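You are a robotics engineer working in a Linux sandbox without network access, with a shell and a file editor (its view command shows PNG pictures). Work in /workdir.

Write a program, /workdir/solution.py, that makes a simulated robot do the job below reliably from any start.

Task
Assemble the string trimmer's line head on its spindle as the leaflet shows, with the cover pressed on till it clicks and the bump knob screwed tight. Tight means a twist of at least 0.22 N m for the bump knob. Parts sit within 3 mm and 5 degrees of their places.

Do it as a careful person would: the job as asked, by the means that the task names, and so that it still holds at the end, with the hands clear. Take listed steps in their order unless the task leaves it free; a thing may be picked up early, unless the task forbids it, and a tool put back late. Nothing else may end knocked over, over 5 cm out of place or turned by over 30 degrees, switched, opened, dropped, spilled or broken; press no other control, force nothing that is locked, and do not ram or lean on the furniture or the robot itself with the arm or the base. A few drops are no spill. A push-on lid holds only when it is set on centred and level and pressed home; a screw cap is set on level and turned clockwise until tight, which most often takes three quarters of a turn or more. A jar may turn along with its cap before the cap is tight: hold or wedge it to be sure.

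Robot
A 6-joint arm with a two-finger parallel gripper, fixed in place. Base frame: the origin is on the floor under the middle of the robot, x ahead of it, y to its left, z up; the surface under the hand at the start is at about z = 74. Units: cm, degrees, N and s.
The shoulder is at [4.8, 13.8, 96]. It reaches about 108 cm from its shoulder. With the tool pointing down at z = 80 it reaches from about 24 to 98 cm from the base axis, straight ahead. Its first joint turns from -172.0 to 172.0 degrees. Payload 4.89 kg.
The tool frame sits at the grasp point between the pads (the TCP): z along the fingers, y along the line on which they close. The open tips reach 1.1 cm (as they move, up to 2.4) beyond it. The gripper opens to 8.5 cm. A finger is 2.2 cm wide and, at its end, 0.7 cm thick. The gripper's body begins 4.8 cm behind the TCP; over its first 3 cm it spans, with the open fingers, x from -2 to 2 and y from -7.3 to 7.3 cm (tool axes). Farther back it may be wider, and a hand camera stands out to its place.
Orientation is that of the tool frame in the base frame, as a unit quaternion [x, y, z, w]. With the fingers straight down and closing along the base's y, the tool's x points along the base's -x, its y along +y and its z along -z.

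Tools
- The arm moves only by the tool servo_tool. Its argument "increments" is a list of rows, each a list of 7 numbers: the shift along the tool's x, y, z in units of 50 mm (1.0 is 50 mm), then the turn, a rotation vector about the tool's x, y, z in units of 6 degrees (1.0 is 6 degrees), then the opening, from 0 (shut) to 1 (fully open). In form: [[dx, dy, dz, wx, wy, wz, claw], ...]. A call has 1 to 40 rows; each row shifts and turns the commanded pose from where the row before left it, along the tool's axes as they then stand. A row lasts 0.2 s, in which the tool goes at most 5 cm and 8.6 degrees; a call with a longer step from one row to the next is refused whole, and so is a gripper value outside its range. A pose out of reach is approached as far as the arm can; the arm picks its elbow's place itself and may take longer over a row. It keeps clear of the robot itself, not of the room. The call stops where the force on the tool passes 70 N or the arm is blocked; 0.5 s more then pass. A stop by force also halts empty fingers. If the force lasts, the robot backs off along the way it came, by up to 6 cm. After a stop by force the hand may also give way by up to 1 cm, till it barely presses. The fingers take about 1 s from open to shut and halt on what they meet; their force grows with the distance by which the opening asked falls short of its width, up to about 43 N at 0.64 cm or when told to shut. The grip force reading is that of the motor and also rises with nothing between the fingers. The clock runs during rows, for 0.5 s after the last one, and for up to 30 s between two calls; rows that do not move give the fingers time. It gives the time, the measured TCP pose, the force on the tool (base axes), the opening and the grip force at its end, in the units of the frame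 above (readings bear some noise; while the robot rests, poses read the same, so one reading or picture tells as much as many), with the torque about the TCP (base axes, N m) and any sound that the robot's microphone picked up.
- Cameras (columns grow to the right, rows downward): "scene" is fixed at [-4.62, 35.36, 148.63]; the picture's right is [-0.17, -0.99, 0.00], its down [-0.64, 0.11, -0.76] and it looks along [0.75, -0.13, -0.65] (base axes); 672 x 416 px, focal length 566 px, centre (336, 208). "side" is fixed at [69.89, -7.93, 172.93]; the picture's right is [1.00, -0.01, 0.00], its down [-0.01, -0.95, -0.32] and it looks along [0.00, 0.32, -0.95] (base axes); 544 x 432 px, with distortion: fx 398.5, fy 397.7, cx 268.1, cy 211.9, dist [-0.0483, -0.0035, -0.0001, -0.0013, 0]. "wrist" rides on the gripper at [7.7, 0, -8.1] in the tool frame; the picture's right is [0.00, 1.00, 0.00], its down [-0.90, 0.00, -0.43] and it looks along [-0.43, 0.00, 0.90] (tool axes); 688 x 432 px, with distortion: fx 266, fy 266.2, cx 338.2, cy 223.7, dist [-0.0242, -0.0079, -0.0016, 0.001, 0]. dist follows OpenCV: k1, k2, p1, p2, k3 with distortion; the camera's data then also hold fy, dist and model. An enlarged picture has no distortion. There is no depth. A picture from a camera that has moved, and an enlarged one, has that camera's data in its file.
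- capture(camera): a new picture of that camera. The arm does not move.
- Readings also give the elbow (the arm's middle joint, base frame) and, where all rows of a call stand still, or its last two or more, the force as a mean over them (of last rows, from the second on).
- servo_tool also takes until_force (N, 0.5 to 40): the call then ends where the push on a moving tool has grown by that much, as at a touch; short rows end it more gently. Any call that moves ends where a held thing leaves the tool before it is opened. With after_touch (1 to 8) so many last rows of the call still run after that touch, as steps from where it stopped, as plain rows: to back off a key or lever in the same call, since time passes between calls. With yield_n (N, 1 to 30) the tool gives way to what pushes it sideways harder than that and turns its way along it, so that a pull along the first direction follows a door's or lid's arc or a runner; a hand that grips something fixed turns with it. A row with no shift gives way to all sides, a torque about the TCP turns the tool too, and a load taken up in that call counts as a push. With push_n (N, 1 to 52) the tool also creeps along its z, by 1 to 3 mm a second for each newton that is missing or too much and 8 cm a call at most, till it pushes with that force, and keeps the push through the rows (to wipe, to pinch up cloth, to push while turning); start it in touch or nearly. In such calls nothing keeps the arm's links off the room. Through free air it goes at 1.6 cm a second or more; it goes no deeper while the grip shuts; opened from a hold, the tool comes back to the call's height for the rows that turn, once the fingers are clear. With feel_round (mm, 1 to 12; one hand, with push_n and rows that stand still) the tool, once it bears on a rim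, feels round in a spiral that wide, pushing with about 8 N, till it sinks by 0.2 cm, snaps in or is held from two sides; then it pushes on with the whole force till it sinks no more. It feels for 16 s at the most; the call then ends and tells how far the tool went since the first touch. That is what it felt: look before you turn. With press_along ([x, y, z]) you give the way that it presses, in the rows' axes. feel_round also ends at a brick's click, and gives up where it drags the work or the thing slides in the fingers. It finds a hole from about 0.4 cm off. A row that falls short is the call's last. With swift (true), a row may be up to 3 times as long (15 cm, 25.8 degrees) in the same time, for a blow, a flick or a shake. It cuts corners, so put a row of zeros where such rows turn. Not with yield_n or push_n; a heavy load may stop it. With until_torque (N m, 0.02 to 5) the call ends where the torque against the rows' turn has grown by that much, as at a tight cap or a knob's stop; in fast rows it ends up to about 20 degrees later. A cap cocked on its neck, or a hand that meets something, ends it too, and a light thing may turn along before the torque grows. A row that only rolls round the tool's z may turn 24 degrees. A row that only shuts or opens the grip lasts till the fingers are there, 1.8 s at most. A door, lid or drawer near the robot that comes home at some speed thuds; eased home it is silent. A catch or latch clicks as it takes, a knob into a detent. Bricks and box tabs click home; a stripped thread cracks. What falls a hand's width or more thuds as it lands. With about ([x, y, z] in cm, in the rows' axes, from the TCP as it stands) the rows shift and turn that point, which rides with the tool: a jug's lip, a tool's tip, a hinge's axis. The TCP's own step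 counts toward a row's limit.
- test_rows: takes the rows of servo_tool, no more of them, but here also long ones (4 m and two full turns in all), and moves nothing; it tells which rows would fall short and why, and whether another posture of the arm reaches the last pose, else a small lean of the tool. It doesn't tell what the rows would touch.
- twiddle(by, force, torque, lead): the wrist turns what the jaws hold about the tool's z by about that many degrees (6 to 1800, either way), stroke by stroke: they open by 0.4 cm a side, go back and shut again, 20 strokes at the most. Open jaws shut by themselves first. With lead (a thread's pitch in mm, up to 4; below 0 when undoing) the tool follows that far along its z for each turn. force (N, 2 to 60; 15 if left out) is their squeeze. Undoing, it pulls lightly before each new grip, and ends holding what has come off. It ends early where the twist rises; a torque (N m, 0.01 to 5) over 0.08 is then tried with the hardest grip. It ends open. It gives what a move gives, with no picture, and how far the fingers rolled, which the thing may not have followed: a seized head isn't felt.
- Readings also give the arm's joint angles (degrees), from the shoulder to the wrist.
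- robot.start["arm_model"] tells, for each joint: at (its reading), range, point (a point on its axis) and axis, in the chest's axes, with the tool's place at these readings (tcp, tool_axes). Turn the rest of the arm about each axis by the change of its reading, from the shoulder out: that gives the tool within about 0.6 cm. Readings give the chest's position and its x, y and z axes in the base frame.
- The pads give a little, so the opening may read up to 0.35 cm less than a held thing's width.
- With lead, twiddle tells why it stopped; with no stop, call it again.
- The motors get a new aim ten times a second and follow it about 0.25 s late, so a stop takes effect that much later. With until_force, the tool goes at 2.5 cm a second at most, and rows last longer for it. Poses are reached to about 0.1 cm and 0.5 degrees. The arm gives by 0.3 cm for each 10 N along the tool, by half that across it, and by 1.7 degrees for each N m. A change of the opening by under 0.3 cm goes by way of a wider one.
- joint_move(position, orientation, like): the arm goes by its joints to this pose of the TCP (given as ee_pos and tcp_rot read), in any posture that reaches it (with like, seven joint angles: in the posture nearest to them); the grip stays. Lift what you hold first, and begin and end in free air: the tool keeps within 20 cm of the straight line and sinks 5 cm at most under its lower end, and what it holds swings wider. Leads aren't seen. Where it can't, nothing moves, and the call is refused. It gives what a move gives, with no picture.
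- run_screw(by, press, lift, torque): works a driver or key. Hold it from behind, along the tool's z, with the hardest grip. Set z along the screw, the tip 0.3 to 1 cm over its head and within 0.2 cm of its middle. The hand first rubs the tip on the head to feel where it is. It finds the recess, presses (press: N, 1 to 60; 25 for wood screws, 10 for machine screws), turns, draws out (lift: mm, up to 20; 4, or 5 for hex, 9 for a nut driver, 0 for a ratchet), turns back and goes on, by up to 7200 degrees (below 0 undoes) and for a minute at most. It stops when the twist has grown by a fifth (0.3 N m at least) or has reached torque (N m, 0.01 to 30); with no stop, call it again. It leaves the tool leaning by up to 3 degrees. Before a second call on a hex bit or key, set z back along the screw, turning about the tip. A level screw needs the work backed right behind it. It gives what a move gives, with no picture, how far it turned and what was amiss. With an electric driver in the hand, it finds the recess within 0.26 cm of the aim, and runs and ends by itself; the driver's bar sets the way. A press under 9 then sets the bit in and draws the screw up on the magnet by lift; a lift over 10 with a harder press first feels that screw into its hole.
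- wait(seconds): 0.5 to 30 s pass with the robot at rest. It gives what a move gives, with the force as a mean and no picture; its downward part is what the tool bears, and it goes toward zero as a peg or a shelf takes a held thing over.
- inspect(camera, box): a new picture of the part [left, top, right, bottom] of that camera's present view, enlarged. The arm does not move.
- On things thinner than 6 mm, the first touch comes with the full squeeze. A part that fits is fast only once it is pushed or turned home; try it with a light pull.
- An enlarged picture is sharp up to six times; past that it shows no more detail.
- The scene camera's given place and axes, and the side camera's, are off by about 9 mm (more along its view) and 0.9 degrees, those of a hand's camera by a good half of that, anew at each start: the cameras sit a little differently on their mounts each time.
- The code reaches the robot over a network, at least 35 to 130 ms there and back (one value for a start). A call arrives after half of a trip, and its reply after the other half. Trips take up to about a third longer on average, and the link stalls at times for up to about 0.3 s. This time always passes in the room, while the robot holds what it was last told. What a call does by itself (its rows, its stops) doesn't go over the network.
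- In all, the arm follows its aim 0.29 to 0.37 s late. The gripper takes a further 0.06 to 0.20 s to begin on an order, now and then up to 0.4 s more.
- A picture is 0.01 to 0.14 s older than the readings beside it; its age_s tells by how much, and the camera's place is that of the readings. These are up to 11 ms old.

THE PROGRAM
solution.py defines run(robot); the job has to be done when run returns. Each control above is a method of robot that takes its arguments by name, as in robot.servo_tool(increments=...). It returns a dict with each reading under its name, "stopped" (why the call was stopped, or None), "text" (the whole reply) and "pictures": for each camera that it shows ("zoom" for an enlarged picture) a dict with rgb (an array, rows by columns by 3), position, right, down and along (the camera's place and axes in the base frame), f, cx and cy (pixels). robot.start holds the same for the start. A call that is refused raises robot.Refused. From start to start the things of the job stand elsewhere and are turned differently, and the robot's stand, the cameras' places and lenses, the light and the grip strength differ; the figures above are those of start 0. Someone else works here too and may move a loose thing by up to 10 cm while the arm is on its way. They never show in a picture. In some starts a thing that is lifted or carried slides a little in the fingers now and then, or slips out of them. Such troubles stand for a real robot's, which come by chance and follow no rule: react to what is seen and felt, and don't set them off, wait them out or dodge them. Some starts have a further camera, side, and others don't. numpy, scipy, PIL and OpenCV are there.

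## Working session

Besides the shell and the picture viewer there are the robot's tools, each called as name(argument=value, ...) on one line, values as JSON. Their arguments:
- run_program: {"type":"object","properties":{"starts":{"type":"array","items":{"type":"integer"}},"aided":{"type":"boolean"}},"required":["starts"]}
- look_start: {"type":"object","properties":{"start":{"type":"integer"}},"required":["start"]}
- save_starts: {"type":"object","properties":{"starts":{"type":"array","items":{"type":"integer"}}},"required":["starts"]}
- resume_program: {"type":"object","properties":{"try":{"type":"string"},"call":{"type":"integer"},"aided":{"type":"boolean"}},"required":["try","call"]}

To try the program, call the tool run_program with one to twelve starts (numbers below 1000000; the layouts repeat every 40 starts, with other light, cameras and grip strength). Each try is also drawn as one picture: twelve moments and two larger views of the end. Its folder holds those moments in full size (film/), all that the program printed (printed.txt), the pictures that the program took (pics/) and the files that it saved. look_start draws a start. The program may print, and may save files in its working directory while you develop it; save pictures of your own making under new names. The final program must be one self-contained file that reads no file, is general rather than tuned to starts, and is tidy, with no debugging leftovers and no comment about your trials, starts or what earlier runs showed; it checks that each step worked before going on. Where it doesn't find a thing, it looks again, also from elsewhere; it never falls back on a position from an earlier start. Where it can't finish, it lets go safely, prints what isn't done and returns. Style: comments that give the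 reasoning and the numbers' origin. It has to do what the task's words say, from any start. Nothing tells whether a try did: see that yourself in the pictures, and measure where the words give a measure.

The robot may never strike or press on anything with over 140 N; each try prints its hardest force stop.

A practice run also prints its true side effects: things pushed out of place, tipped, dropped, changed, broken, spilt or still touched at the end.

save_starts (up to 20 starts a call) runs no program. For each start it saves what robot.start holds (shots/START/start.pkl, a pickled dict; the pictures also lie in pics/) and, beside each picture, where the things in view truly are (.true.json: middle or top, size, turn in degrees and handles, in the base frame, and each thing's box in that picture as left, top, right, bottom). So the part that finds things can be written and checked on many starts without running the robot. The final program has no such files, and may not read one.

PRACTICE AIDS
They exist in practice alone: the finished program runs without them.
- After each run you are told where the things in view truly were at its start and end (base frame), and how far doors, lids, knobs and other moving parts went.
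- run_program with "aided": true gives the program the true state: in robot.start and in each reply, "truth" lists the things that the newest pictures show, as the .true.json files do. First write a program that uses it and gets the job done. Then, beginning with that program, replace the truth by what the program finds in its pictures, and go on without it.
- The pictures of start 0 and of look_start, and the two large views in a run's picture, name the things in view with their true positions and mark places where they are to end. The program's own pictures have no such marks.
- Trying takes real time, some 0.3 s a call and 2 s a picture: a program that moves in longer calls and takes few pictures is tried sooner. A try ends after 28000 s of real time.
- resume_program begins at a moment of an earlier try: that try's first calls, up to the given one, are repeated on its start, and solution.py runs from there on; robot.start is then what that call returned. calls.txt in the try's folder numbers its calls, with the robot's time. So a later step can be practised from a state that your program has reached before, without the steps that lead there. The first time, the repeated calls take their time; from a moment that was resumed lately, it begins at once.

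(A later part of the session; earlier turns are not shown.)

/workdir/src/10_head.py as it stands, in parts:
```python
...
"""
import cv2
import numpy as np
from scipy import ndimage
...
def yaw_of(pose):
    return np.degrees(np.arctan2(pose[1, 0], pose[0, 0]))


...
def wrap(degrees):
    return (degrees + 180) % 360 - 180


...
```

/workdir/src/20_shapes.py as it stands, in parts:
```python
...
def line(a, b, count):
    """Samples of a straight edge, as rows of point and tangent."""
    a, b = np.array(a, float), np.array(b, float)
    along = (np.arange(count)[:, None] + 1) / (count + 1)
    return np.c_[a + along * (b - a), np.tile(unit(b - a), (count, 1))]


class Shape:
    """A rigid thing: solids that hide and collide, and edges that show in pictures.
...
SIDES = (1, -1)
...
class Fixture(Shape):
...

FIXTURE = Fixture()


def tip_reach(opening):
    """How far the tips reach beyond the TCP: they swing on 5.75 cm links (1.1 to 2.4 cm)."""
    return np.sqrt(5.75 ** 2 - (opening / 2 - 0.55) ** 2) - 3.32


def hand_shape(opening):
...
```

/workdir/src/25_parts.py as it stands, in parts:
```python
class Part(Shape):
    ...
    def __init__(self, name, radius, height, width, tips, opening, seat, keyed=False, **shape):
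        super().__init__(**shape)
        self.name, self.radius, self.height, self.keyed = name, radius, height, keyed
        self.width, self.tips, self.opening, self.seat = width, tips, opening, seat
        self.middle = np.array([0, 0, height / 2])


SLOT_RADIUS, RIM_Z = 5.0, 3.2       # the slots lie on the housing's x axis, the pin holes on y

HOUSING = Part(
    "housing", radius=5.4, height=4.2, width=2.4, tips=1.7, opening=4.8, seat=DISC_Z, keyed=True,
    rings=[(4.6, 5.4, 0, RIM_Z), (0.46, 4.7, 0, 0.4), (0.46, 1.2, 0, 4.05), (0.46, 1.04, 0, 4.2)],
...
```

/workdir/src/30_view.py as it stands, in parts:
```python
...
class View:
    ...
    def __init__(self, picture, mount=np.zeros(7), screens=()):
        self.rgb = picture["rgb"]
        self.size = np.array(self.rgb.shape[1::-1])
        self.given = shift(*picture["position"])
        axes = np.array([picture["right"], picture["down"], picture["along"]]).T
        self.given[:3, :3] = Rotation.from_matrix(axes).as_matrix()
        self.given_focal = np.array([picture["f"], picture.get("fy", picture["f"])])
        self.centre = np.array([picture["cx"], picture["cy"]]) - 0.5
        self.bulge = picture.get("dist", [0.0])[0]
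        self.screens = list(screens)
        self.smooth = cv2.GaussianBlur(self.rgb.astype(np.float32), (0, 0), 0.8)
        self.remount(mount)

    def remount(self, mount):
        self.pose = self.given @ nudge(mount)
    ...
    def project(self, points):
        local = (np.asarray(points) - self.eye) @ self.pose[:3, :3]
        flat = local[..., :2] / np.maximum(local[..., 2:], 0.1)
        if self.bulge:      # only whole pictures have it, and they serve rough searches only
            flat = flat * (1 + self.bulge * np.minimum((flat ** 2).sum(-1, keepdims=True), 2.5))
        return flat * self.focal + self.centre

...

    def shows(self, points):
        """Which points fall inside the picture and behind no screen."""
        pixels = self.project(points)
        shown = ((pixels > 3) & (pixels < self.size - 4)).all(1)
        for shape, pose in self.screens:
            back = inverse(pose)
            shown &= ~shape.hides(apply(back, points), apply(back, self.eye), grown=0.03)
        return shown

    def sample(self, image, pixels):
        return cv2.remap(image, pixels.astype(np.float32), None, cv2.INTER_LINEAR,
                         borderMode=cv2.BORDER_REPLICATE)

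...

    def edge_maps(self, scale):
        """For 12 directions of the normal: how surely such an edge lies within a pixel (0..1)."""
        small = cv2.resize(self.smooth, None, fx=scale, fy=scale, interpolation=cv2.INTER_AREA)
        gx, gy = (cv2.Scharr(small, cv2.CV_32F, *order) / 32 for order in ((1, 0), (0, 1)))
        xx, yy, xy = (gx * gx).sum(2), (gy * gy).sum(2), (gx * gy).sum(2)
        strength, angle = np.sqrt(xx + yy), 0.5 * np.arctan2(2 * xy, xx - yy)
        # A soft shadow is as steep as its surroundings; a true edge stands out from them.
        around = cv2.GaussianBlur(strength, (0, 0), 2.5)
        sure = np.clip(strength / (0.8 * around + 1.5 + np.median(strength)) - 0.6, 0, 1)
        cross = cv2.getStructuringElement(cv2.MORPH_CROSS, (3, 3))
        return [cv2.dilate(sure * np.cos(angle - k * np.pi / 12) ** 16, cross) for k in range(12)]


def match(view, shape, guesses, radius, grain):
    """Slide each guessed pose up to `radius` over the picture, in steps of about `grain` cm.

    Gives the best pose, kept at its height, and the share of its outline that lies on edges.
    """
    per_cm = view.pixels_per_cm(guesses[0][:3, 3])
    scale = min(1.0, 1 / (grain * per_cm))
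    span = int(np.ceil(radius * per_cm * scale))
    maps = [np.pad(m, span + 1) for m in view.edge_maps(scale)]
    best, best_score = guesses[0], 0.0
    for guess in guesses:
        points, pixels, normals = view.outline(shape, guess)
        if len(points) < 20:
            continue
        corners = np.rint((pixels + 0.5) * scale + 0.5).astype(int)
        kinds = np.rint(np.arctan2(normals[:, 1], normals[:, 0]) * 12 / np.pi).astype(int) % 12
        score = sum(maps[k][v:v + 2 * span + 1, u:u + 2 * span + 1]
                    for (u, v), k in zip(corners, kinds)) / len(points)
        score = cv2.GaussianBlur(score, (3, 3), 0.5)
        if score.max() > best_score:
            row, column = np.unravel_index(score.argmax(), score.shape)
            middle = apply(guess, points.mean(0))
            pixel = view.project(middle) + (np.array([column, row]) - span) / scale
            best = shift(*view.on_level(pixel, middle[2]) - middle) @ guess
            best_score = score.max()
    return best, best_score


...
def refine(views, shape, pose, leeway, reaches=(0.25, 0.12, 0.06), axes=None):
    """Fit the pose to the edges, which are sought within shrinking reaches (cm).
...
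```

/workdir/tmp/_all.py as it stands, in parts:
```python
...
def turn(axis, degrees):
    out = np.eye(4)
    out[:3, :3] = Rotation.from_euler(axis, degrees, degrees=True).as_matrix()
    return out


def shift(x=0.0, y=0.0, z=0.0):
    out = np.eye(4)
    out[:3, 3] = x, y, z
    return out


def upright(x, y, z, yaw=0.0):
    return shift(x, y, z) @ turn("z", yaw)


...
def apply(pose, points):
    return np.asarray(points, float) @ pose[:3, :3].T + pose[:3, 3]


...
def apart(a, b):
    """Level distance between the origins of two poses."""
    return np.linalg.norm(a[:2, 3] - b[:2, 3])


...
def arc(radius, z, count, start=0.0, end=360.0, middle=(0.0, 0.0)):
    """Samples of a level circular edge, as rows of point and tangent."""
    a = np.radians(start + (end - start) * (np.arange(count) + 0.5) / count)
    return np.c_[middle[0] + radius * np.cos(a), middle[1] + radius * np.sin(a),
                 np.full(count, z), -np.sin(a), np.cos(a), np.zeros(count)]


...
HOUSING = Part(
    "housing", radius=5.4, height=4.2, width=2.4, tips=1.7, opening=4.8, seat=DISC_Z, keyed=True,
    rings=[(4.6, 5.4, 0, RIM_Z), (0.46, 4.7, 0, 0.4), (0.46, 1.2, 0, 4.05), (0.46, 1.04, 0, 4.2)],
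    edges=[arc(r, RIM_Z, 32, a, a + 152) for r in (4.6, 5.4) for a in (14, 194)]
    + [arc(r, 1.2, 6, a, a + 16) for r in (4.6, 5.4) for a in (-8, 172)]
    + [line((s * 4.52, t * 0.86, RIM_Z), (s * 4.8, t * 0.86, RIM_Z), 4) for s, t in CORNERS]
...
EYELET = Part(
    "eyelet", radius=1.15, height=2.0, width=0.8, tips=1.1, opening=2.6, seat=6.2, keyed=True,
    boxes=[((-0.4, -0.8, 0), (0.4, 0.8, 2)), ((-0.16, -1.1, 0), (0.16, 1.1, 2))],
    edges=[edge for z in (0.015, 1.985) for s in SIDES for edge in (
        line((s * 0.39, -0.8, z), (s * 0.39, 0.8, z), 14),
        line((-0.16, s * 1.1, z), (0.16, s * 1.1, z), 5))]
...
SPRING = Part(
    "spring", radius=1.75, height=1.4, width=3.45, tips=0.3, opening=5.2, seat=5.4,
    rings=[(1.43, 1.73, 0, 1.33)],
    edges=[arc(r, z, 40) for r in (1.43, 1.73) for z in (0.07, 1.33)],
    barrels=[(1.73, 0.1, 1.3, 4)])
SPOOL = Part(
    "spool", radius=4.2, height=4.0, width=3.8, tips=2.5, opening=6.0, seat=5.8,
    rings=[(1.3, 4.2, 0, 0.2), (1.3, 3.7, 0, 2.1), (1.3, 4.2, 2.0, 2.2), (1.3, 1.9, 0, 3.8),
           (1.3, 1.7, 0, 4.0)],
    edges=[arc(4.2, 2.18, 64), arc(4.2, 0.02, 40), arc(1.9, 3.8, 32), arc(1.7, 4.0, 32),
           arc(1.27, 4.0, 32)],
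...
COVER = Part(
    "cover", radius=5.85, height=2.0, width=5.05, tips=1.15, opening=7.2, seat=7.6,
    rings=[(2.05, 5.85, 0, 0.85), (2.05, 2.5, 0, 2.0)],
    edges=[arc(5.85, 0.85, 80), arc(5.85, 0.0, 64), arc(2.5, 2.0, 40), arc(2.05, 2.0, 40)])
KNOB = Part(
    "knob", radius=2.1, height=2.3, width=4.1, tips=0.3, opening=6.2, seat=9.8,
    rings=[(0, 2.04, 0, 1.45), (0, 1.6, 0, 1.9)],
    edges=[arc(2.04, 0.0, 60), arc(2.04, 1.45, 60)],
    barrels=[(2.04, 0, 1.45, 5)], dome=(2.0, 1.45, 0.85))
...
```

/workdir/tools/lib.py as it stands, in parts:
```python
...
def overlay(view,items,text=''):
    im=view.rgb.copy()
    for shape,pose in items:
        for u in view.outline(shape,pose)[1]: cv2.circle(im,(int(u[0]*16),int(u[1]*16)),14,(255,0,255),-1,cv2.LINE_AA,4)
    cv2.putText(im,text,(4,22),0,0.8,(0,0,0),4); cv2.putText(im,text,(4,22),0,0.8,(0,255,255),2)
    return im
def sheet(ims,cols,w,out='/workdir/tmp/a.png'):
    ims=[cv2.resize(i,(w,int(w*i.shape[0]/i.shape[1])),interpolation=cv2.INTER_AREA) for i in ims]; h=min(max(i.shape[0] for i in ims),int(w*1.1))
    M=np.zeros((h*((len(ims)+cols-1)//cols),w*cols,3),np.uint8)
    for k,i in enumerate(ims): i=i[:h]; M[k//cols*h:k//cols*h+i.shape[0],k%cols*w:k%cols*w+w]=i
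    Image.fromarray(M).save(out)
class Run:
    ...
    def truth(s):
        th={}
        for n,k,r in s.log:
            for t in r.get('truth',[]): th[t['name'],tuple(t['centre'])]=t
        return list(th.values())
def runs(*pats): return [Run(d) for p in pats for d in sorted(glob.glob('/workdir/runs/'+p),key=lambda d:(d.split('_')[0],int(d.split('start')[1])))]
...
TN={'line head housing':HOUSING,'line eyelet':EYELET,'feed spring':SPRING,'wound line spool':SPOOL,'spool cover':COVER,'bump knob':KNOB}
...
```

View /workdir/tmp/a.png

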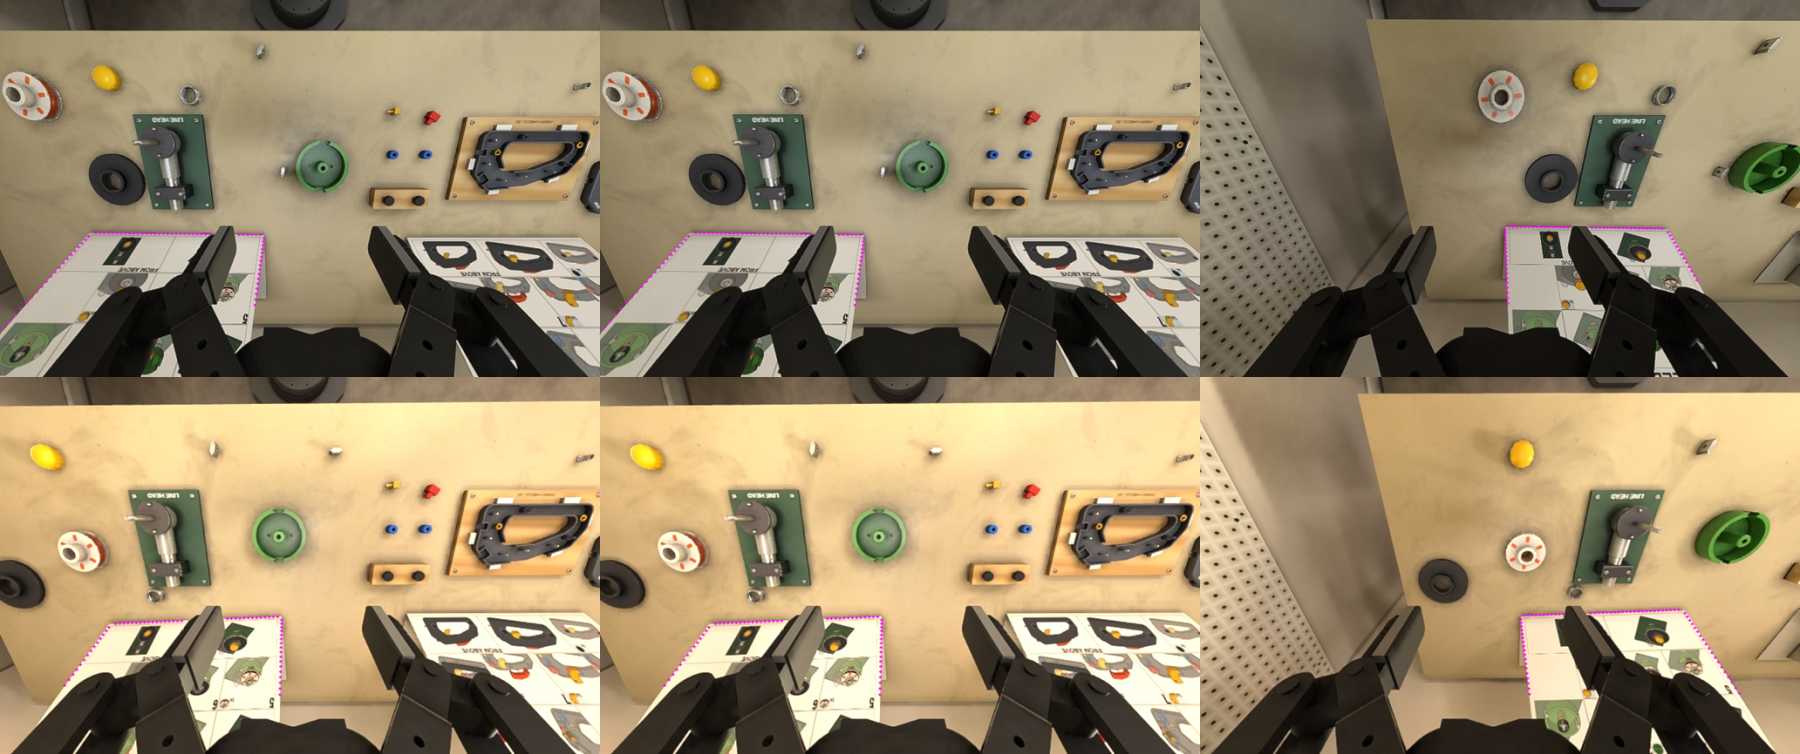

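```bash
cd /workdir && python - <<'EOF'
s=open('src/20_shapes.py').read()
s=s.replace('''FIXTURE = Fixture()
''','''FIXTURE = Fixture()

# The leaflet is an A3 card leaning back on a foot; its frame leans with it.
LEAFLET_LEAN = 28
LEAFLET = Shape(boxes=[((0, -21, 0), (16.5, 21, 30))],
                edges=[line((0, -21, 0), (0, 21, 0), 40)]
                + [line((0, s * 21, 0), (0, s * 21, 30), 30) for s in SIDES])
''')
open('src/20_shapes.py','w').write(s)
EOF
cat >> src/35_find.py <<'EOF'

def find_leaflet(views, fixture):
    """The pose of the leaflet behind the fixture, or None."""
    guesses = [fixture @ upright(x, y, 0, yaw) @ turn("y", LEAFLET_LEAN)
               for x in range(17, 33, 5) for y in range(-15, 16, 5) for yaw in range(-21, 22, 3)]
    for view in views:
        pose, _ = match(view, LEAFLET, guesses, 3.0, 0.4)
        pose, found = refine(views, LEAFLET, pose, (2, 2, 0, 0, 0, 5), (1.5, 0.8, 0.5))
        if found > 0.7:
            return pose
    return None


def marks(view, part):
    """Pixels that look like the part. Colours are taken relative to the bench's, which
    cancels the camera's cast. Steel mirrors the bench, so only its sharp edges tell it."""
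    bench = np.median(view.smooth[:view.size[1] * 2 // 3], axis=(0, 1))
    red, green, blue = ((view.smooth + 4) / (bench + 4)).transpose(2, 0, 1)
    if part is HOUSING:
        return (green > 1.4 * red) & (green > 1.1 * blue)
    if part is SPOOL:
        return (red > 1.5 * green) | ((blue > 1.15 * red) & (blue > 1.1) & (red > 0.7))
    if part is COVER:
        return (green < 0.55) & (blue > 1.15 * green)
    if part is KNOB:
        return (blue < 0.55 * green) & (red > green)
    fine = view.smooth - cv2.GaussianBlur(view.smooth, (0, 0), 2.0)
    fine = abs(fine.mean(2))
    return ndimage.binary_closing(fine > 2.0 + 4 * np.median(fine), iterations=3)


def sightings(view, part, fixture):
    """(merit, pose) for places on the bench with a patch of the part's look and size."""
    cell = 0.25
    grid = np.stack(np.mgrid[-22:36:cell, -52:52:cell, 0:1], -1)[:, :, 0]    # this job's bench
    points = apply(fixture, grid + part.middle)
    shown = view.shows(points.reshape(-1, 3), grown=0.4).reshape(grid.shape[:2])
    flat = view.sample(marks(view, part).astype(np.float32), view.project(points)) * shown
    radii = np.hypot(*np.mgrid[-36:37, -36:37]) * cell
    inside, around = radii < part.radius, abs(radii - part.radius - 1.2) < 0.5
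    merit = cv2.filter2D(flat, -1, inside / inside.sum() - around / around.sum())
    merit = cv2.GaussianBlur(merit, (0, 0), 1.5)
    peaks = (merit == ndimage.maximum_filter(merit, int(3 * part.radius / cell))) & (merit > 0.15)
    return sorted(((merit[i, j], fixture @ shift(*grid[i, j])) for i, j in np.argwhere(peaks)),
                  key=lambda sighting: -sighting[0])

EOF
python - <<'EOF'
s=open('/workdir/src/30_view.py').read()
s=s.replace("def shows(self, points):","def shows(self, points, grown=0.03):").replace("apply(back, self.eye), grown=0.03)","apply(back, self.eye), grown)")
open('/workdir/src/30_view.py','w').write(s)
EOF
cat > tools/t_sight.py <<'EOF'
exec(open('/workdir/tools/lib.py').read())
import time
ims=[]
for R in runs('012*','013*'):
    th=R.truth(); t=[t for t in th if t['name']=='leaflet'][0]
    T=upright(*t['centre'][:2],74,t['yaw']+90)@shift(-9.35)@turn('y',28)
    idx=[i for i in R.pics if i>19 and R.log[i-1][0]=='servo_tool']
    vs=[R.view(i) for i in idx]; t0=time.time()
    L=find_leaflet(vs[::-1],R.fix); t1=time.time()
    out=f'{R.name} leaf '+('None' if L is None else '%.1f'%apart(L,T))
    vs=[R.view(i+int(sys.argv[1])) for i in idx]
    for v in vs: v.screens+=[(FIXTURE,R.fix),(LEAFLET,T)]
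    for part in (HOUSING,COVER,SPOOL,KNOB,SPRING,EYELET):
        tr=[upright(*t['centre'][:2],74,t['yaw']) for t in th if TN.get(t['name']) is part]
        S=[sightings(v,part,R.fix) for v in vs]
        out+=f' | {part.name[:3]}'
        for p in tr:
            k=np.argmin([np.linalg.norm(v.eye[:2]-p[:2,3]) for v in vs])
            hit=[(m,apart(p,q),n) for n,(m,q) in enumerate(S[k]) if apart(p,q)<2.5]
            out+=' %.2f %.1f #%d'%hit[0]+'/%d'%len(S[k]) if hit else ' MISS'
        if part is EYELET: ims+= [np.where(marks(v,part)[...,None],v.rgb//2+np.uint8([120,0,120]),v.rgb) for v in vs[1:2]]
        for v in vs: v.screens+=[(part,p) for p in tr]
    print(out,'%.1f %.1f'%(t1-t0,time.time()-t1))
sheet(ims[:12],3,600)
EOF
python tools/t_sight.py 0
```

```text
012_start0 leaf 0.1 | hou 0.28 0.5 #0/1 | cov 0.83 0.3 #0/2 | spo 0.60 0.2 #0/3 | kno 0.86 0.0 #0/1 | spr 0.72 0.2 #1/37 | eye 0.65 0.2 #8/62 0.79 0.1 #1/62 0.3 4.9
012_start1 leaf 0.1 | hou 0.27 0.4 #0/1 | cov 0.76 0.4 #0/1 | spo 0.73 0.1 #0/5 | kno 0.64 0.5 #0/1 | spr 0.79 0.3 #1/40 | eye 0.77 0.3 #3/71 0.73 0.1 #2/55 0.3 4.7
012_start2 leaf 0.2 | hou 0.93 0.4 #0/1 | cov 0.60 0.4 #0/2 | spo 0.71 0.2 #1/5 | kno 0.83 0.1 #0/1 | spr 0.73 0.1 #0/31 | eye 0.79 0.1 #2/53 0.85 0.1 #1/53 0.3 4.7
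012_start3 leaf 0.1 | hou 0.66 0.4 #0/1 | cov 0.81 0.1 #0/1 | spo 0.61 0.3 #0/4 | kno 0.75 0.2 #0/1 | spr 0.76 0.0 #0/30 | eye 0.72 0.0 #6/69 0.77 0.2 #2/54 0.3 4.6
012_start4 leaf 0.2 | hou 0.52 0.4 #0/1 | cov 0.73 0.7 #0/1 | spo 0.63 0.2 #0/3 | kno 0.76 0.2 #0/1 | spr 0.82 0.3 #0/28 | eye 0.84 0.2 #1/53 0.80 0.2 #2/53 0.3 4.7
012_start5 leaf 0.2 | hou 0.34 0.2 #0/1 | cov 0.73 0.4 #0/2 | spo 0.63 0.4 #0/4 | kno 0.84 0.2 #0/1 | spr 0.88 0.3 #0/30 | eye 0.62 0.0 #10/62 0.79 0.3 #1/51 0.3 4.8
012_start6 leaf 0.0 | hou 0.76 0.3 #0/1 | cov 0.78 0.2 #0/1 | spo 0.59 0.2 #0/4 | kno 0.82 0.3 #0/1 | spr 0.76 0.4 #1/34 | eye 0.78 0.2 #3/65 0.76 0.2 #2/58 0.3 4.6
012_start7 leaf 0.1 | hou 0.93 0.4 #0/1 | cov 0.78 0.1 #0/1 | spo 0.69 0.1 #0/5 | kno 0.80 0.0 #0/1 | spr 0.79 0.2 #1/37 | eye 0.72 0.3 #3/46 0.77 0.1 #2/46 0.3 4.5
012_start8 leaf 0.1 | hou 0.61 0.4 #0/1 | cov 0.82 0.2 #0/2 | spo 0.69 0.3 #0/5 | kno 0.83 0.2 #0/1 | spr 0.66 0.1 #2/37 | eye 0.76 0.3 #1/50 0.76 0.3 #2/50 0.3 4.6
012_start9 leaf 0.2 | hou 0.94 0.1 #0/1 | cov 0.78 0.1 #0/2 | spo 0.47 0.6 #0/3 | kno 0.26 0.6 #0/1 | spr 0.71 0.1 #1/31 | eye 0.86 0.1 #1/50 0.79 0.2 #2/50 0.3 4.5
013_start50 leaf 0.1 | hou 0.63 0.1 #0/1 | cov 0.82 0.3 #0/2 | spo 0.68 0.2 #0/5 | kno 0.77 0.2 #0/1 | spr 0.77 0.2 #0/29 | eye 0.33 0.7 #48/69 0.77 0.1 #1/51 0.3 4.6
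013_start51 leaf 0.1 | hou 0.73 0.3 #0/1 | cov 0.77 0.2 #0/2 | spo 0.55 0.3 #0/3 | kno 0.81 0.0 #0/1 | spr 0.78 0.1 #0/33 | eye 0.69 0.1 #4/54 0.62 0.2 #11/164 0.3 4.6
013_start52 leaf 0.2 | hou 0.32 0.8 #0/1 | cov 0.81 0.5 #0/1 | spo 0.68 0.2 #0/4 | kno 0.57 0.2 #0/1 | spr 0.88 0.1 #0/30 | eye 0.61 1.9 #14/68 0.78 0.2 #1/53 0.3 4.5
013_start53 leaf 0.1 | hou 0.73 0.2 #0/1 | cov 0.81 0.4 #0/1 | spo 0.69 0.1 #0/4 | kno 0.46 0.4 #0/1 | spr 0.83 0.3 #1/42 | eye 0.80 0.1 #1/87 0.78 0.0 #2/87 0.3 4.7
013_start54 leaf 0.1 | hou 0.93 0.3 #0/1 | cov 0.76 0.3 #0/13 | spo 0.58 0.3 #0/4 | kno 0.86 0.3 #0/1 | spr 0.87 0.0 #0/39 | eye 0.83 0.3 #1/50 0.66 0.6 #6/62 0.3 4.7
013_start55 leaf 0.1 | hou 0.62 0.3 #0/1 | cov 0.81 0.1 #0/2 | spo 0.66 0.2 #0/4 | kno 0.86 0.0 #0/1 | spr 0.81 0.1 #1/36 | eye 0.77 0.2 #4/67 0.75 0.1 #2/53 0.3 4.7
013_start56 leaf 0.2 | hou 0.91 0.2 #0/1 | cov 0.79 0.4 #0/1 | spo 0.57 0.3 #0/4 | kno 0.83 0.2 #0/1 | spr 0.66 0.2 #5/41 | eye 0.69 0.2 #5/56 0.78 0.2 #1/56 0.3 4.8
013_start57 leaf 0.3 | hou 0.62 0.5 #0/1 | cov 0.79 0.3 #0/1 | spo 0.71 0.3 #0/5 | kno 0.87 0.4 #0/1 | spr 0.88 0.1 #0/39 | eye 0.80 0.3 #1/51 0.74 0.2 #2/51 0.3 5.1
013_start58 leaf 0.2 | hou 0.34 0.3 #0/1 | cov 0.81 0.3 #0/2 | spo 0.64 0.2 #0/5 | kno 0.81 0.0 #0/1 | spr 0.85 0.1 #0/37 | eye 0.76 0.2 #2/54 0.72 0.2 #6/70 0.3 4.9
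013_start59 leaf 0.1 | hou 0.66 0.3 #0/1 | cov 0.71 0.4 #0/1 | spo 0.66 0.1 #0/5 | kno 0.85 0.1 #0/1 | spr 0.69 0.3 #1/34 | eye 0.78 0.1 #1/107 0.76 0.1 #2/107 0.3 4.9
```

View /workdir/tmp/a.png

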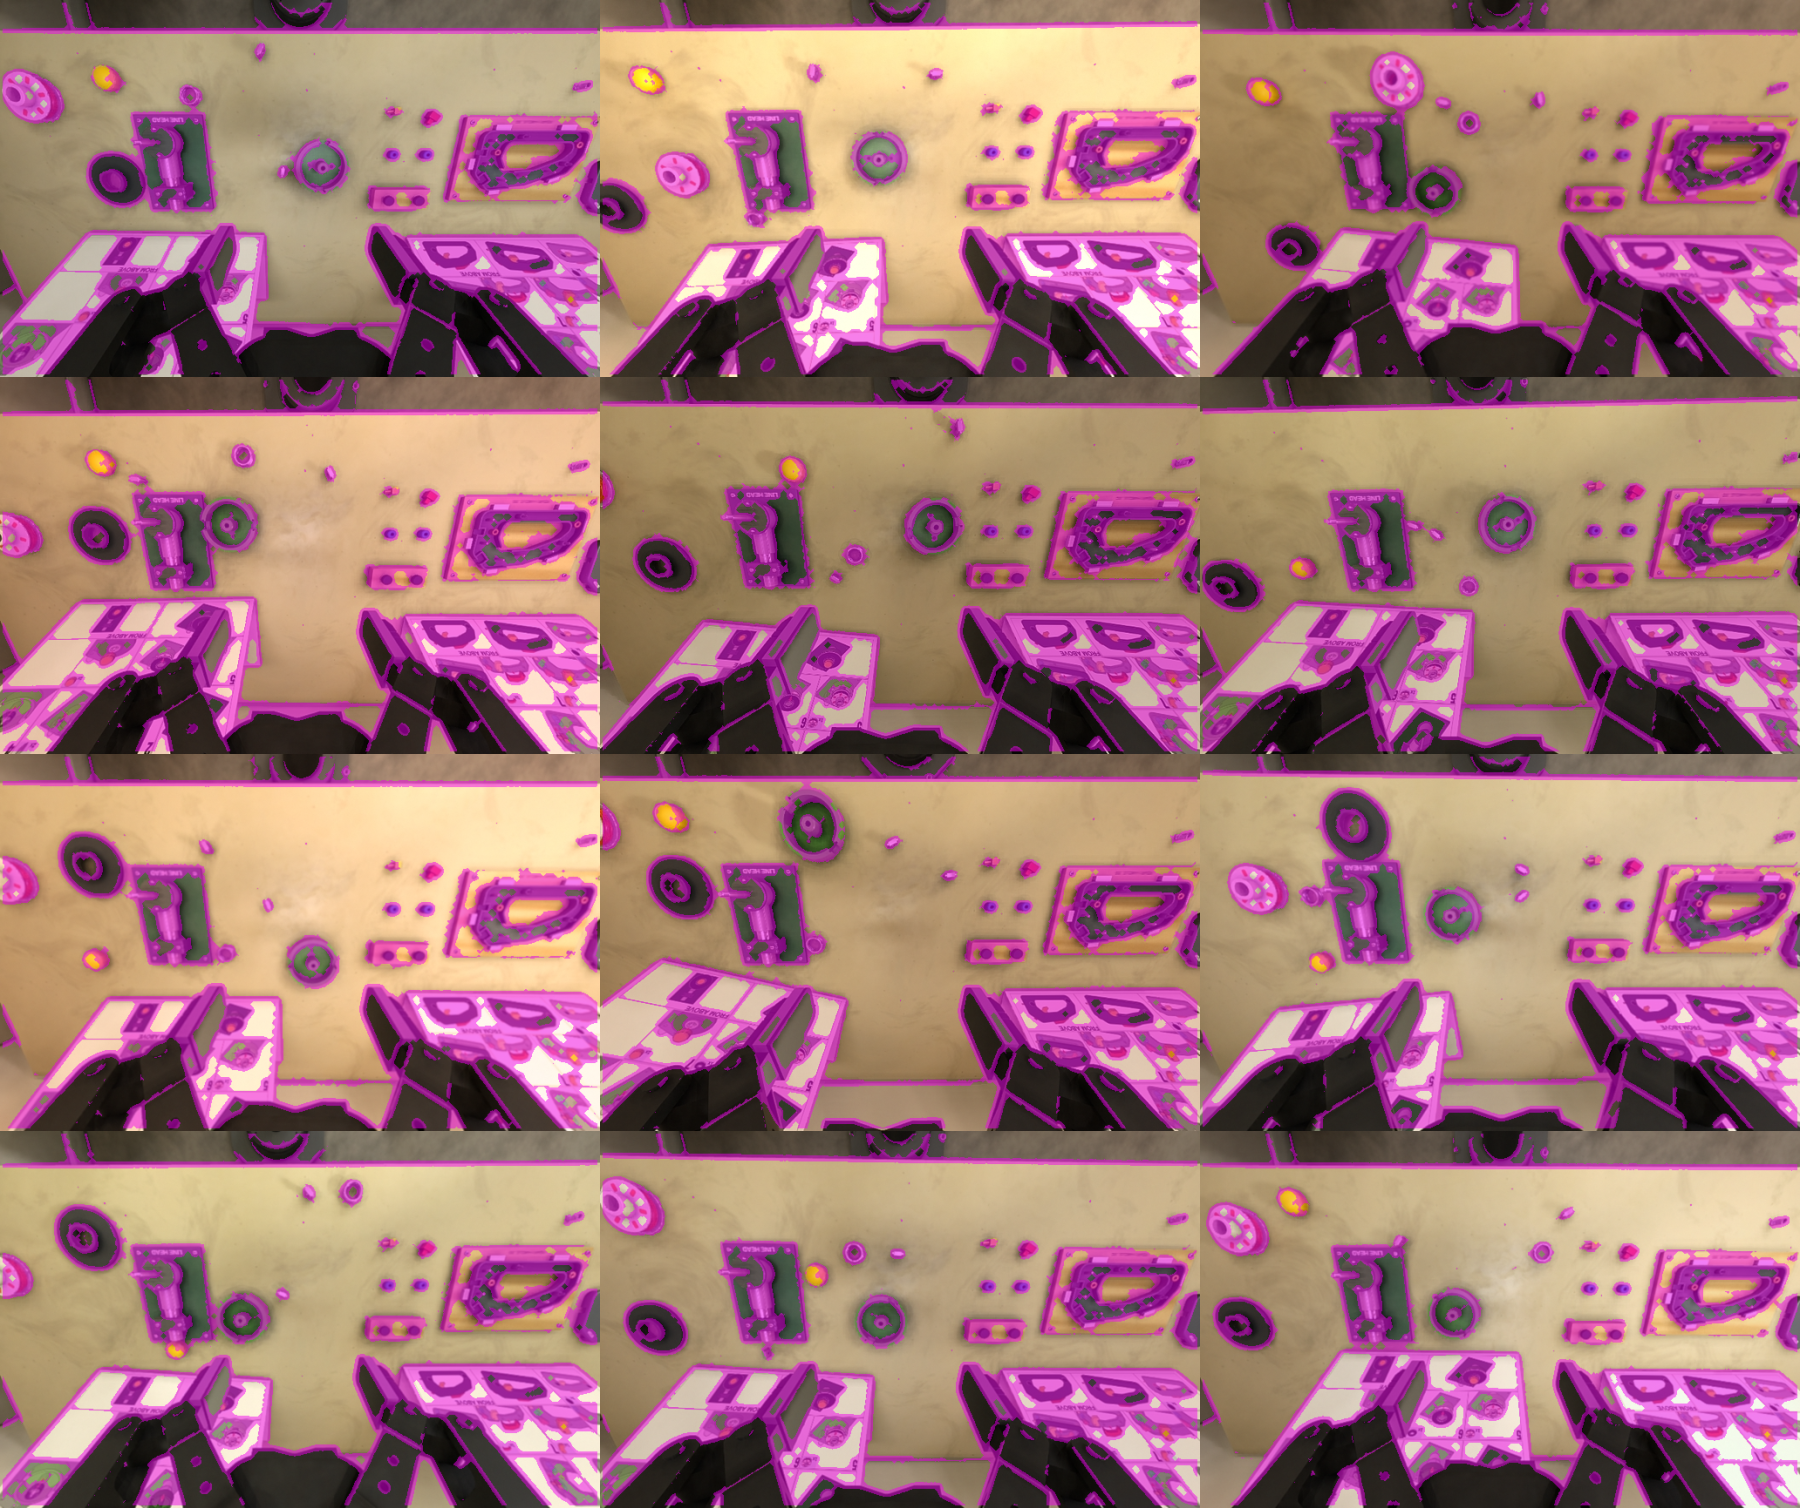

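```bash
cd /workdir && python - <<'EOF'
s=open('src/35_find.py').read()
s=s.replace("(green > 1.4 * red) & (green > 1.1 * blue)","(green > 1.2 * red) & (green > 0.8 * blue)")
open('src/35_find.py','w').write(s)
s=open('src/30_view.py').read()
s=s.replace("""        self.remount(mount)

    def remount""","""        self.edge_maps = functools.lru_cache(1)(self.edge_maps)
        self.remount(mount)

    def remount""")
s=s.replace("""    def edge_maps(self, scale):""","""    def edge_maps(self, scale, border):""")
s=s.replace("""        return [cv2.dilate(sure * np.cos(angle - k * np.pi / 12) ** 16, cross) for k in range(12)]""","""        return [np.pad(cv2.dilate(sure * np.cos(angle - k * np.pi / 12) ** 16, cross), border)
                for k in range(12)]""")
s=s.replace("maps = [np.pad(m, span + 1) for m in view.edge_maps(scale)]","maps = view.edge_maps(scale, span + 1)")
open('src/30_view.py','w').write(s)
s=open('src/10_head.py').read()
s=s.replace("import cv2\n","import functools\n\nimport cv2\n")
open('src/10_head.py','w').write(s)
s=open('src/25_parts.py').read()
s=s.replace("""height / 2])

""","""height / 2])

    def turnings(self, pose, step=6):
        \"\"\"The pose in all its turns about z that look different.\"\"\"
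        return [pose @ turn("z", yaw) for yaw in range(0, 180 if self.keyed else 1, step)]

""",1)
open('src/25_parts.py','w').write(s)
EOF
cat > tools/t_far.py <<'EOF'
exec(open('/workdir/tools/lib.py').read())
C={}; ims=[]
for R in runs('012*','013*'):
    th=R.truth(); t=[t for t in th if t['name']=='leaflet'][0]
    T=upright(*t['centre'][:2],74,t['yaw']+90)@shift(-9.35)@turn('y',28)
    for e in R.ev:
        if e['kind']!='far': continue
        v=R.view(e['call']); v.screens+=[(FIXTURE,R.fix),(LEAFLET,T)]; t=e['truth']
        for part in ([TN[t['name']]] if t['size'][0]>5 else (KNOB,SPRING,EYELET)):
            g=upright(*t['centre'][:2],R.fix[2,3],0)
            p,sc=match(v,part,part.turnings(g),1.5,0.06)
            p,q=refine([v],part,p,(.5,.5,0,0,0,10*part.keyed),(.25,.12))
            C.setdefault((t['name'],part.name),[]).append((sc,q,apart(p,g),abs(wrap(2*(yaw_of(p)-t['yaw']))/2)*part.keyed))
            if part is EYELET and (t['name']=='line eyelet' and sc<0.62 or t['name'].startswith('thr')): ims.append(overlay(v,[(part,p)],'%s %.2f %.2f'%(R.name,sc,q)))
    idx=[i for i in R.pics if i>19 and R.log[i-1][0]=='servo_tool']
    out=R.name
    for zoom in (0,1):
        vs=[R.view(i+zoom) for i in idx]
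        for v in vs: v.screens+=[(FIXTURE,R.fix),(LEAFLET,T)]
        for part in (HOUSING,COVER,SPOOL,KNOB,SPRING,EYELET):
            tr=[upright(*t['centre'][:2],74,t['yaw']) for t in th if TN.get(t['name']) is part]
            if part in (SPRING,EYELET):
              for p in tr:
                v=vs[np.argmin([np.linalg.norm(v.eye[:2]-p[:2,3]) for v in vs])]
                S=[(m,)+match(v,part,part.turnings(q,15),1.5,0.06) for m,q in sightings(v,part,R.fix) if m>0.25]
                S.sort(key=lambda s:-s[2]-0.3*s[0])
                hit=[(s[0],s[2],n) for n,s in enumerate(S) if apart(p,s[1])<1]
                out+=' | %.2f %.2f #%d'%hit[0]+'/%d'%len(S) if hit else ' | MISS'
            for v in vs: v.screens+=[(part,p) for p in tr]
        out+='   ||'
    print(out)
for k,v in C.items(): print(k,len(v),np.min(v,0),np.median(v,0),np.max(v,0))
sheet(ims[:16],4,450)
EOF
python tools/t_far.py
```

```text
012_start0 | 0.72 0.86 #0/24 | 0.65 0.42 #11/55 | 0.79 0.53 #2/55   || | 0.67 0.81 #0/6 | MISS | 0.75 0.52 #0/20   ||
012_start1 | 0.79 0.67 #0/28 | 0.77 0.45 #8/64 | 0.73 0.45 #8/51   || | 0.84 0.72 #0/8 | 0.52 0.49 #2/16 | 0.64 0.65 #0/22   ||
012_start2 | 0.73 0.88 #0/23 | 0.79 0.49 #1/45 | 0.85 0.44 #2/45   || | 0.84 0.93 #0/10 | 0.70 0.49 #2/21 | 0.73 0.48 #3/21   ||
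012_start3 | 0.76 0.77 #0/17 | 0.72 0.48 #9/65 | 0.77 0.47 #3/47   || | 0.61 0.58 #0/9 | 0.64 0.43 #2/17 | 0.76 0.53 #0/17   ||
012_start4 | 0.82 0.82 #0/19 | 0.84 0.49 #2/49 | 0.80 0.47 #5/49   || | 0.83 0.81 #0/7 | 0.87 0.56 #0/20 | MISS   ||
012_start5 | 0.88 0.70 #0/21 | 0.62 0.50 #7/58 | 0.79 0.44 #7/49   || | 0.74 0.81 #0/8 | 0.71 0.48 #2/18 | 0.80 0.44 #2/20   ||
012_start6 | 0.76 0.73 #0/27 | 0.78 0.43 #7/60 | 0.76 0.41 #5/53   || | 0.78 0.73 #0/5 | 0.72 0.50 #1/18 | 0.72 0.43 #3/21   ||
012_start7 | 0.79 0.72 #0/23 | 0.72 0.43 #6/41 | 0.77 0.45 #4/41   || | 0.75 0.73 #0/9 | 0.63 0.50 #3/20 | 0.65 0.48 #4/20   ||
012_start8 | 0.66 0.88 #0/28 | 0.76 0.50 #3/43 | 0.76 0.46 #5/43   || | 0.70 0.84 #0/6 | 0.70 0.47 #2/21 | 0.69 0.50 #0/21   ||
012_start9 | 0.71 0.71 #0/27 | 0.86 0.50 #2/44 | 0.79 0.43 #8/44   || | MISS | 0.81 0.47 #1/20 | MISS   ||
013_start50 | 0.77 0.90 #0/18 | 0.33 0.46 #16/63 | 0.77 0.44 #7/41   || | 0.77 0.89 #0/10 | MISS | 0.64 0.54 #1/22   ||
013_start51 | 0.78 0.79 #0/22 | 0.69 0.45 #8/51 | 0.62 0.45 #12/159   || | 0.76 0.81 #0/13 | 0.65 0.51 #1/24 | 0.64 0.51 #2/16   ||
013_start52 | 0.88 0.82 #0/21 | 0.61 0.40 #19/62 | 0.78 0.58 #3/49   || | 0.79 0.75 #0/11 | 0.76 0.52 #1/18 | 0.73 0.55 #3/22   ||
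013_start53 | 0.83 0.76 #0/28 | 0.80 0.52 #2/81 | 0.78 0.48 #5/81   || | 0.33 0.44 #0/6 | 0.68 0.52 #1/18 | 0.65 0.48 #3/18   ||
013_start54 | 0.87 0.80 #0/35 | 0.83 0.45 #3/43 | 0.66 0.52 #2/61   || | 0.78 0.82 #0/9 | 0.71 0.38 #4/19 | 0.65 0.54 #1/15   ||
013_start55 | 0.81 0.88 #0/27 | 0.77 0.48 #2/61 | 0.75 0.48 #4/44   || | 0.83 0.88 #0/6 | 0.74 0.49 #2/15 | 0.76 0.48 #0/20   ||
013_start56 | 0.66 0.80 #0/27 | 0.69 0.49 #7/52 | 0.78 0.49 #5/52   || | 0.67 0.75 #0/4 | MISS | 0.77 0.50 #0/19   ||
013_start57 | 0.88 0.67 #0/28 | 0.80 0.53 #1/45 | 0.74 0.49 #4/45   || | 0.81 0.62 #0/7 | 0.75 0.60 #0/22 | MISS   ||
013_start58 | 0.85 0.75 #0/27 | 0.76 0.53 #2/47 | 0.72 0.45 #4/65   || | 0.76 0.72 #0/6 | 0.66 0.58 #0/18 | MISS   ||
013_start59 | 0.69 0.82 #0/24 | 0.78 0.51 #2/105 | 0.76 0.36 #9/105   || | 0.79 0.84 #0/6 | 0.71 0.58 #0/21 | 0.67 0.41 #5/21   ||
('feed spring', 'knob') 20 [0.45  0.7   0.041 0.   ] [0.558 0.818 0.11  0.   ] [0.64  0.881 0.46  0.   ]
('feed spring', 'spring') 20 [0.7   0.656 0.01  0.   ] [0.77  0.754 0.103 0.   ] [0.852 0.883 0.209 0.   ]
('feed spring', 'eyelet') 20 [0.276 0.49  0.501 5.004] [ 0.325  0.599  1.382 55.048] [ 0.381  0.779  1.734 80.608]
('spool cover', 'cover') 21 [0.715 0.75  0.045 0.   ] [0.813 0.915 0.113 0.   ] [0.887 0.978 0.19  0.   ]
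('bump knob', 'knob') 20 [0.736 0.89  0.008 0.   ] [0.791 0.96  0.096 0.   ] [0.837 0.99  0.225 0.   ]
('bump knob', 'spring') 20 [0.268 0.359 0.288 0.   ] [0.297 0.436 0.59  0.   ] [0.349 0.512 0.843 0.   ]
('bump knob', 'eyelet') 20 [0.225 0.31  1.156 9.513] [ 0.282  0.411  1.331 54.174] [ 0.437  0.707  2.072 87.279]
('line head housing', 'housing') 22 [0.708 0.933 0.012 0.009] [0.812 0.974 0.109 0.251] [0.904 0.993 0.187 0.498]
('line eyelet', 'knob') 42 [0.155 0.186 0.751 0.   ] [0.189 0.3   1.262 0.   ] [0.266 0.433 1.875 0.   ]
('line eyelet', 'spring') 42 [0.139 0.237 0.203 0.   ] [0.19  0.327 0.767 0.   ] [0.271 0.513 1.176 0.   ]
('line eyelet', 'eyelet') 42 [0.527 0.639 0.039 0.033] [0.633 0.904 0.109 0.605] [0.774 0.993 0.192 2.573]
('throttle cable guide', 'knob') 20 [0.152 0.218 0.957 0.   ] [0.168 0.297 1.171 0.   ] [0.199 0.376 1.457 0.   ]
('throttle cable guide', 'spring') 20 [0.146 0.25  0.652 0.   ] [0.16  0.32  0.818 0.   ] [0.177 0.375 1.245 0.   ]
('throttle cable guide', 'eyelet') 20 [ 0.432  0.577  0.111 73.921] [ 0.453  0.702  0.317 88.393] [ 0.535  0.819  0.416 89.828]
('wound line spool', 'spool') 20 [0.83  0.878 0.019 0.   ] [0.859 0.94  0.094 0.   ] [0.902 0.994 0.177 0.   ]
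```

View /workdir/tmp/a.png

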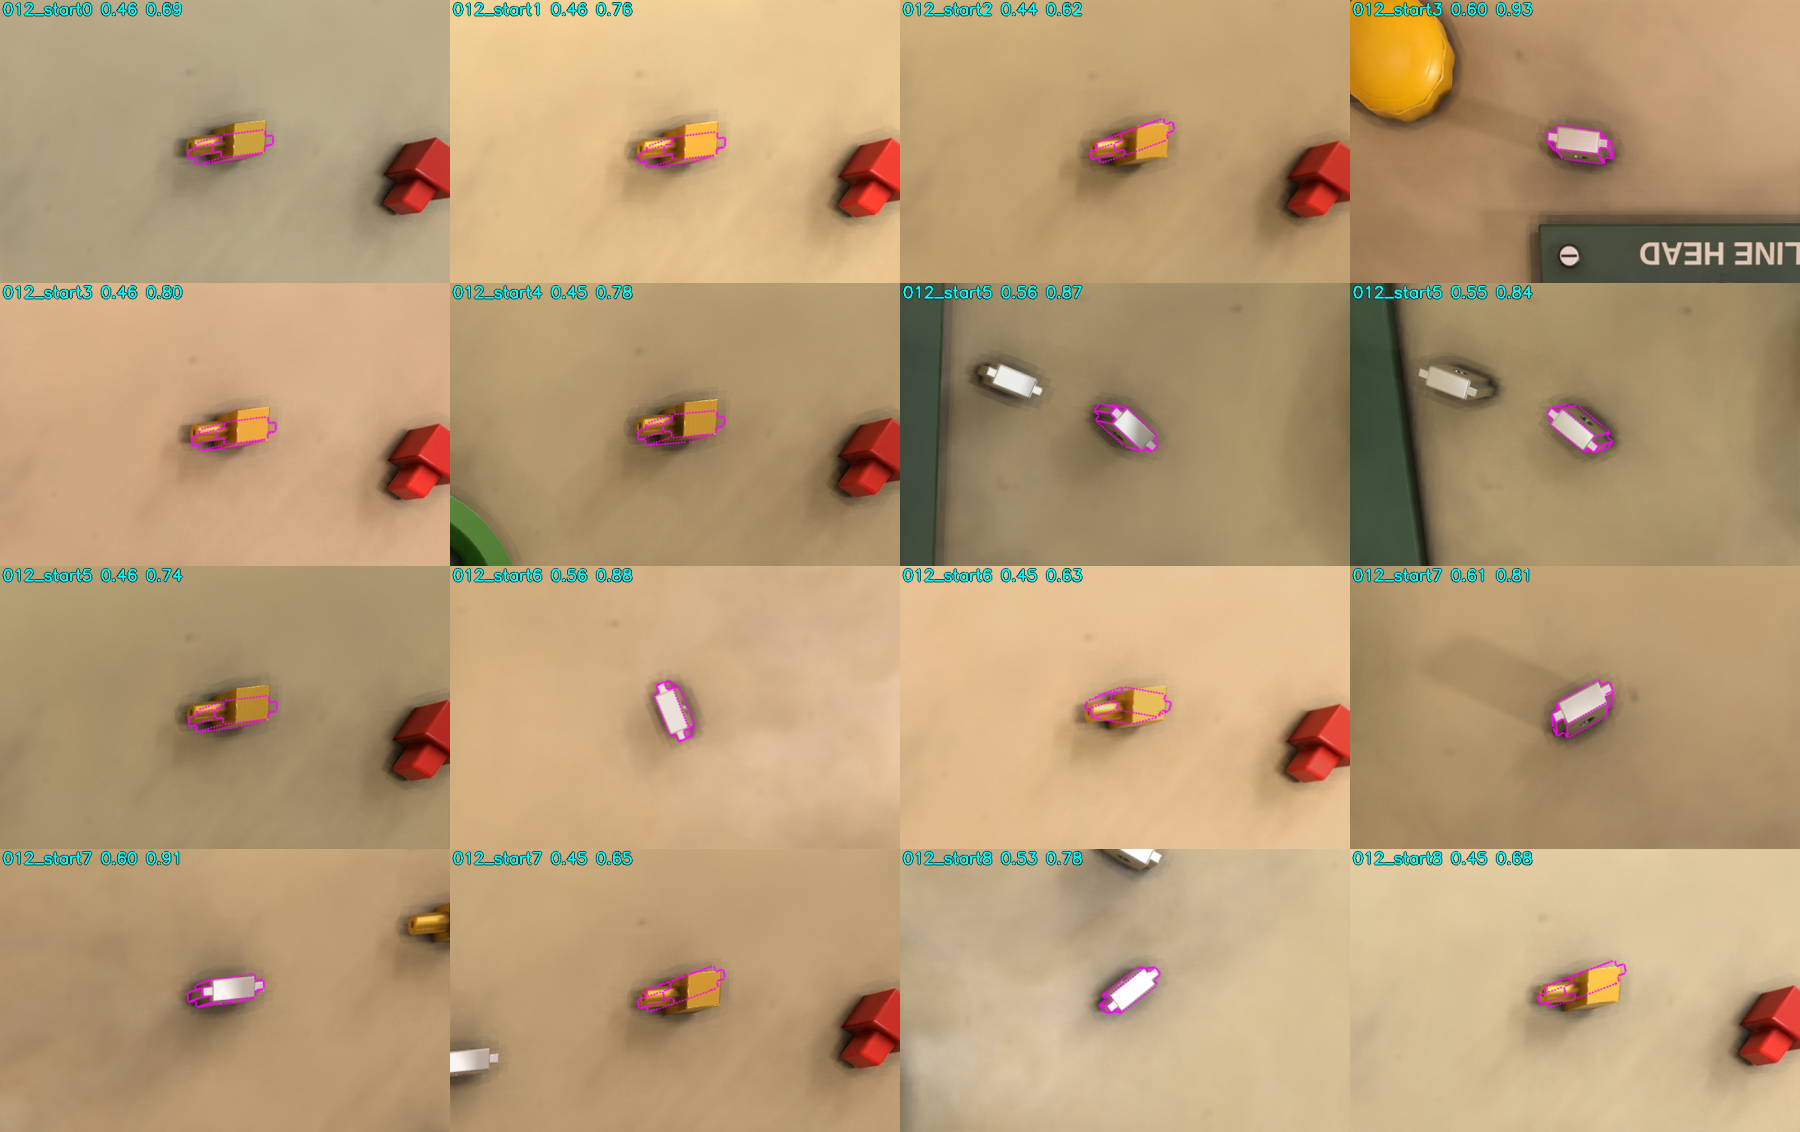

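```bash
cd /workdir && cat > tools/t2.py <<'EOF'
exec(open('/workdir/tools/lib.py').read())
def boxe(a,b):
    E=[]
    for k in range(3):
        for s in (0,1):
            for t in (0,1):
                p=list(a); q=list(a); i,j=[x for x in range(3) if x!=k]
                p[i]=q[i]=(a,b)[s][i]; p[j]=q[j]=(a,b)[t][j]; q[k]=b[k]; E.append(line(p,q,16))
    return E
def xc(x,r,z):
    a=np.linspace(0,2*np.pi,40); return np.c_[0*a+x,r*np.cos(a),z+r*np.sin(a),0*a,-np.sin(a),np.cos(a)]
S=Shape(edges=boxe((9.5,-3.0,0.6),(12.5,3.0,4.2))+[xc(15,1.25,2.4),xc(8,1.6,2.4),arc(2.6,.6,40),arc(.3,5.4,12,middle=(-2.4,0))])
R=Run('012_start9'); ims=[overlay(R.view(i),[(S,R.fix)]) for i in (5,11,8,14,17,15)]
sheet(ims,2,860)
EOF
python tools/t2.py
```

```text
(no output)
```

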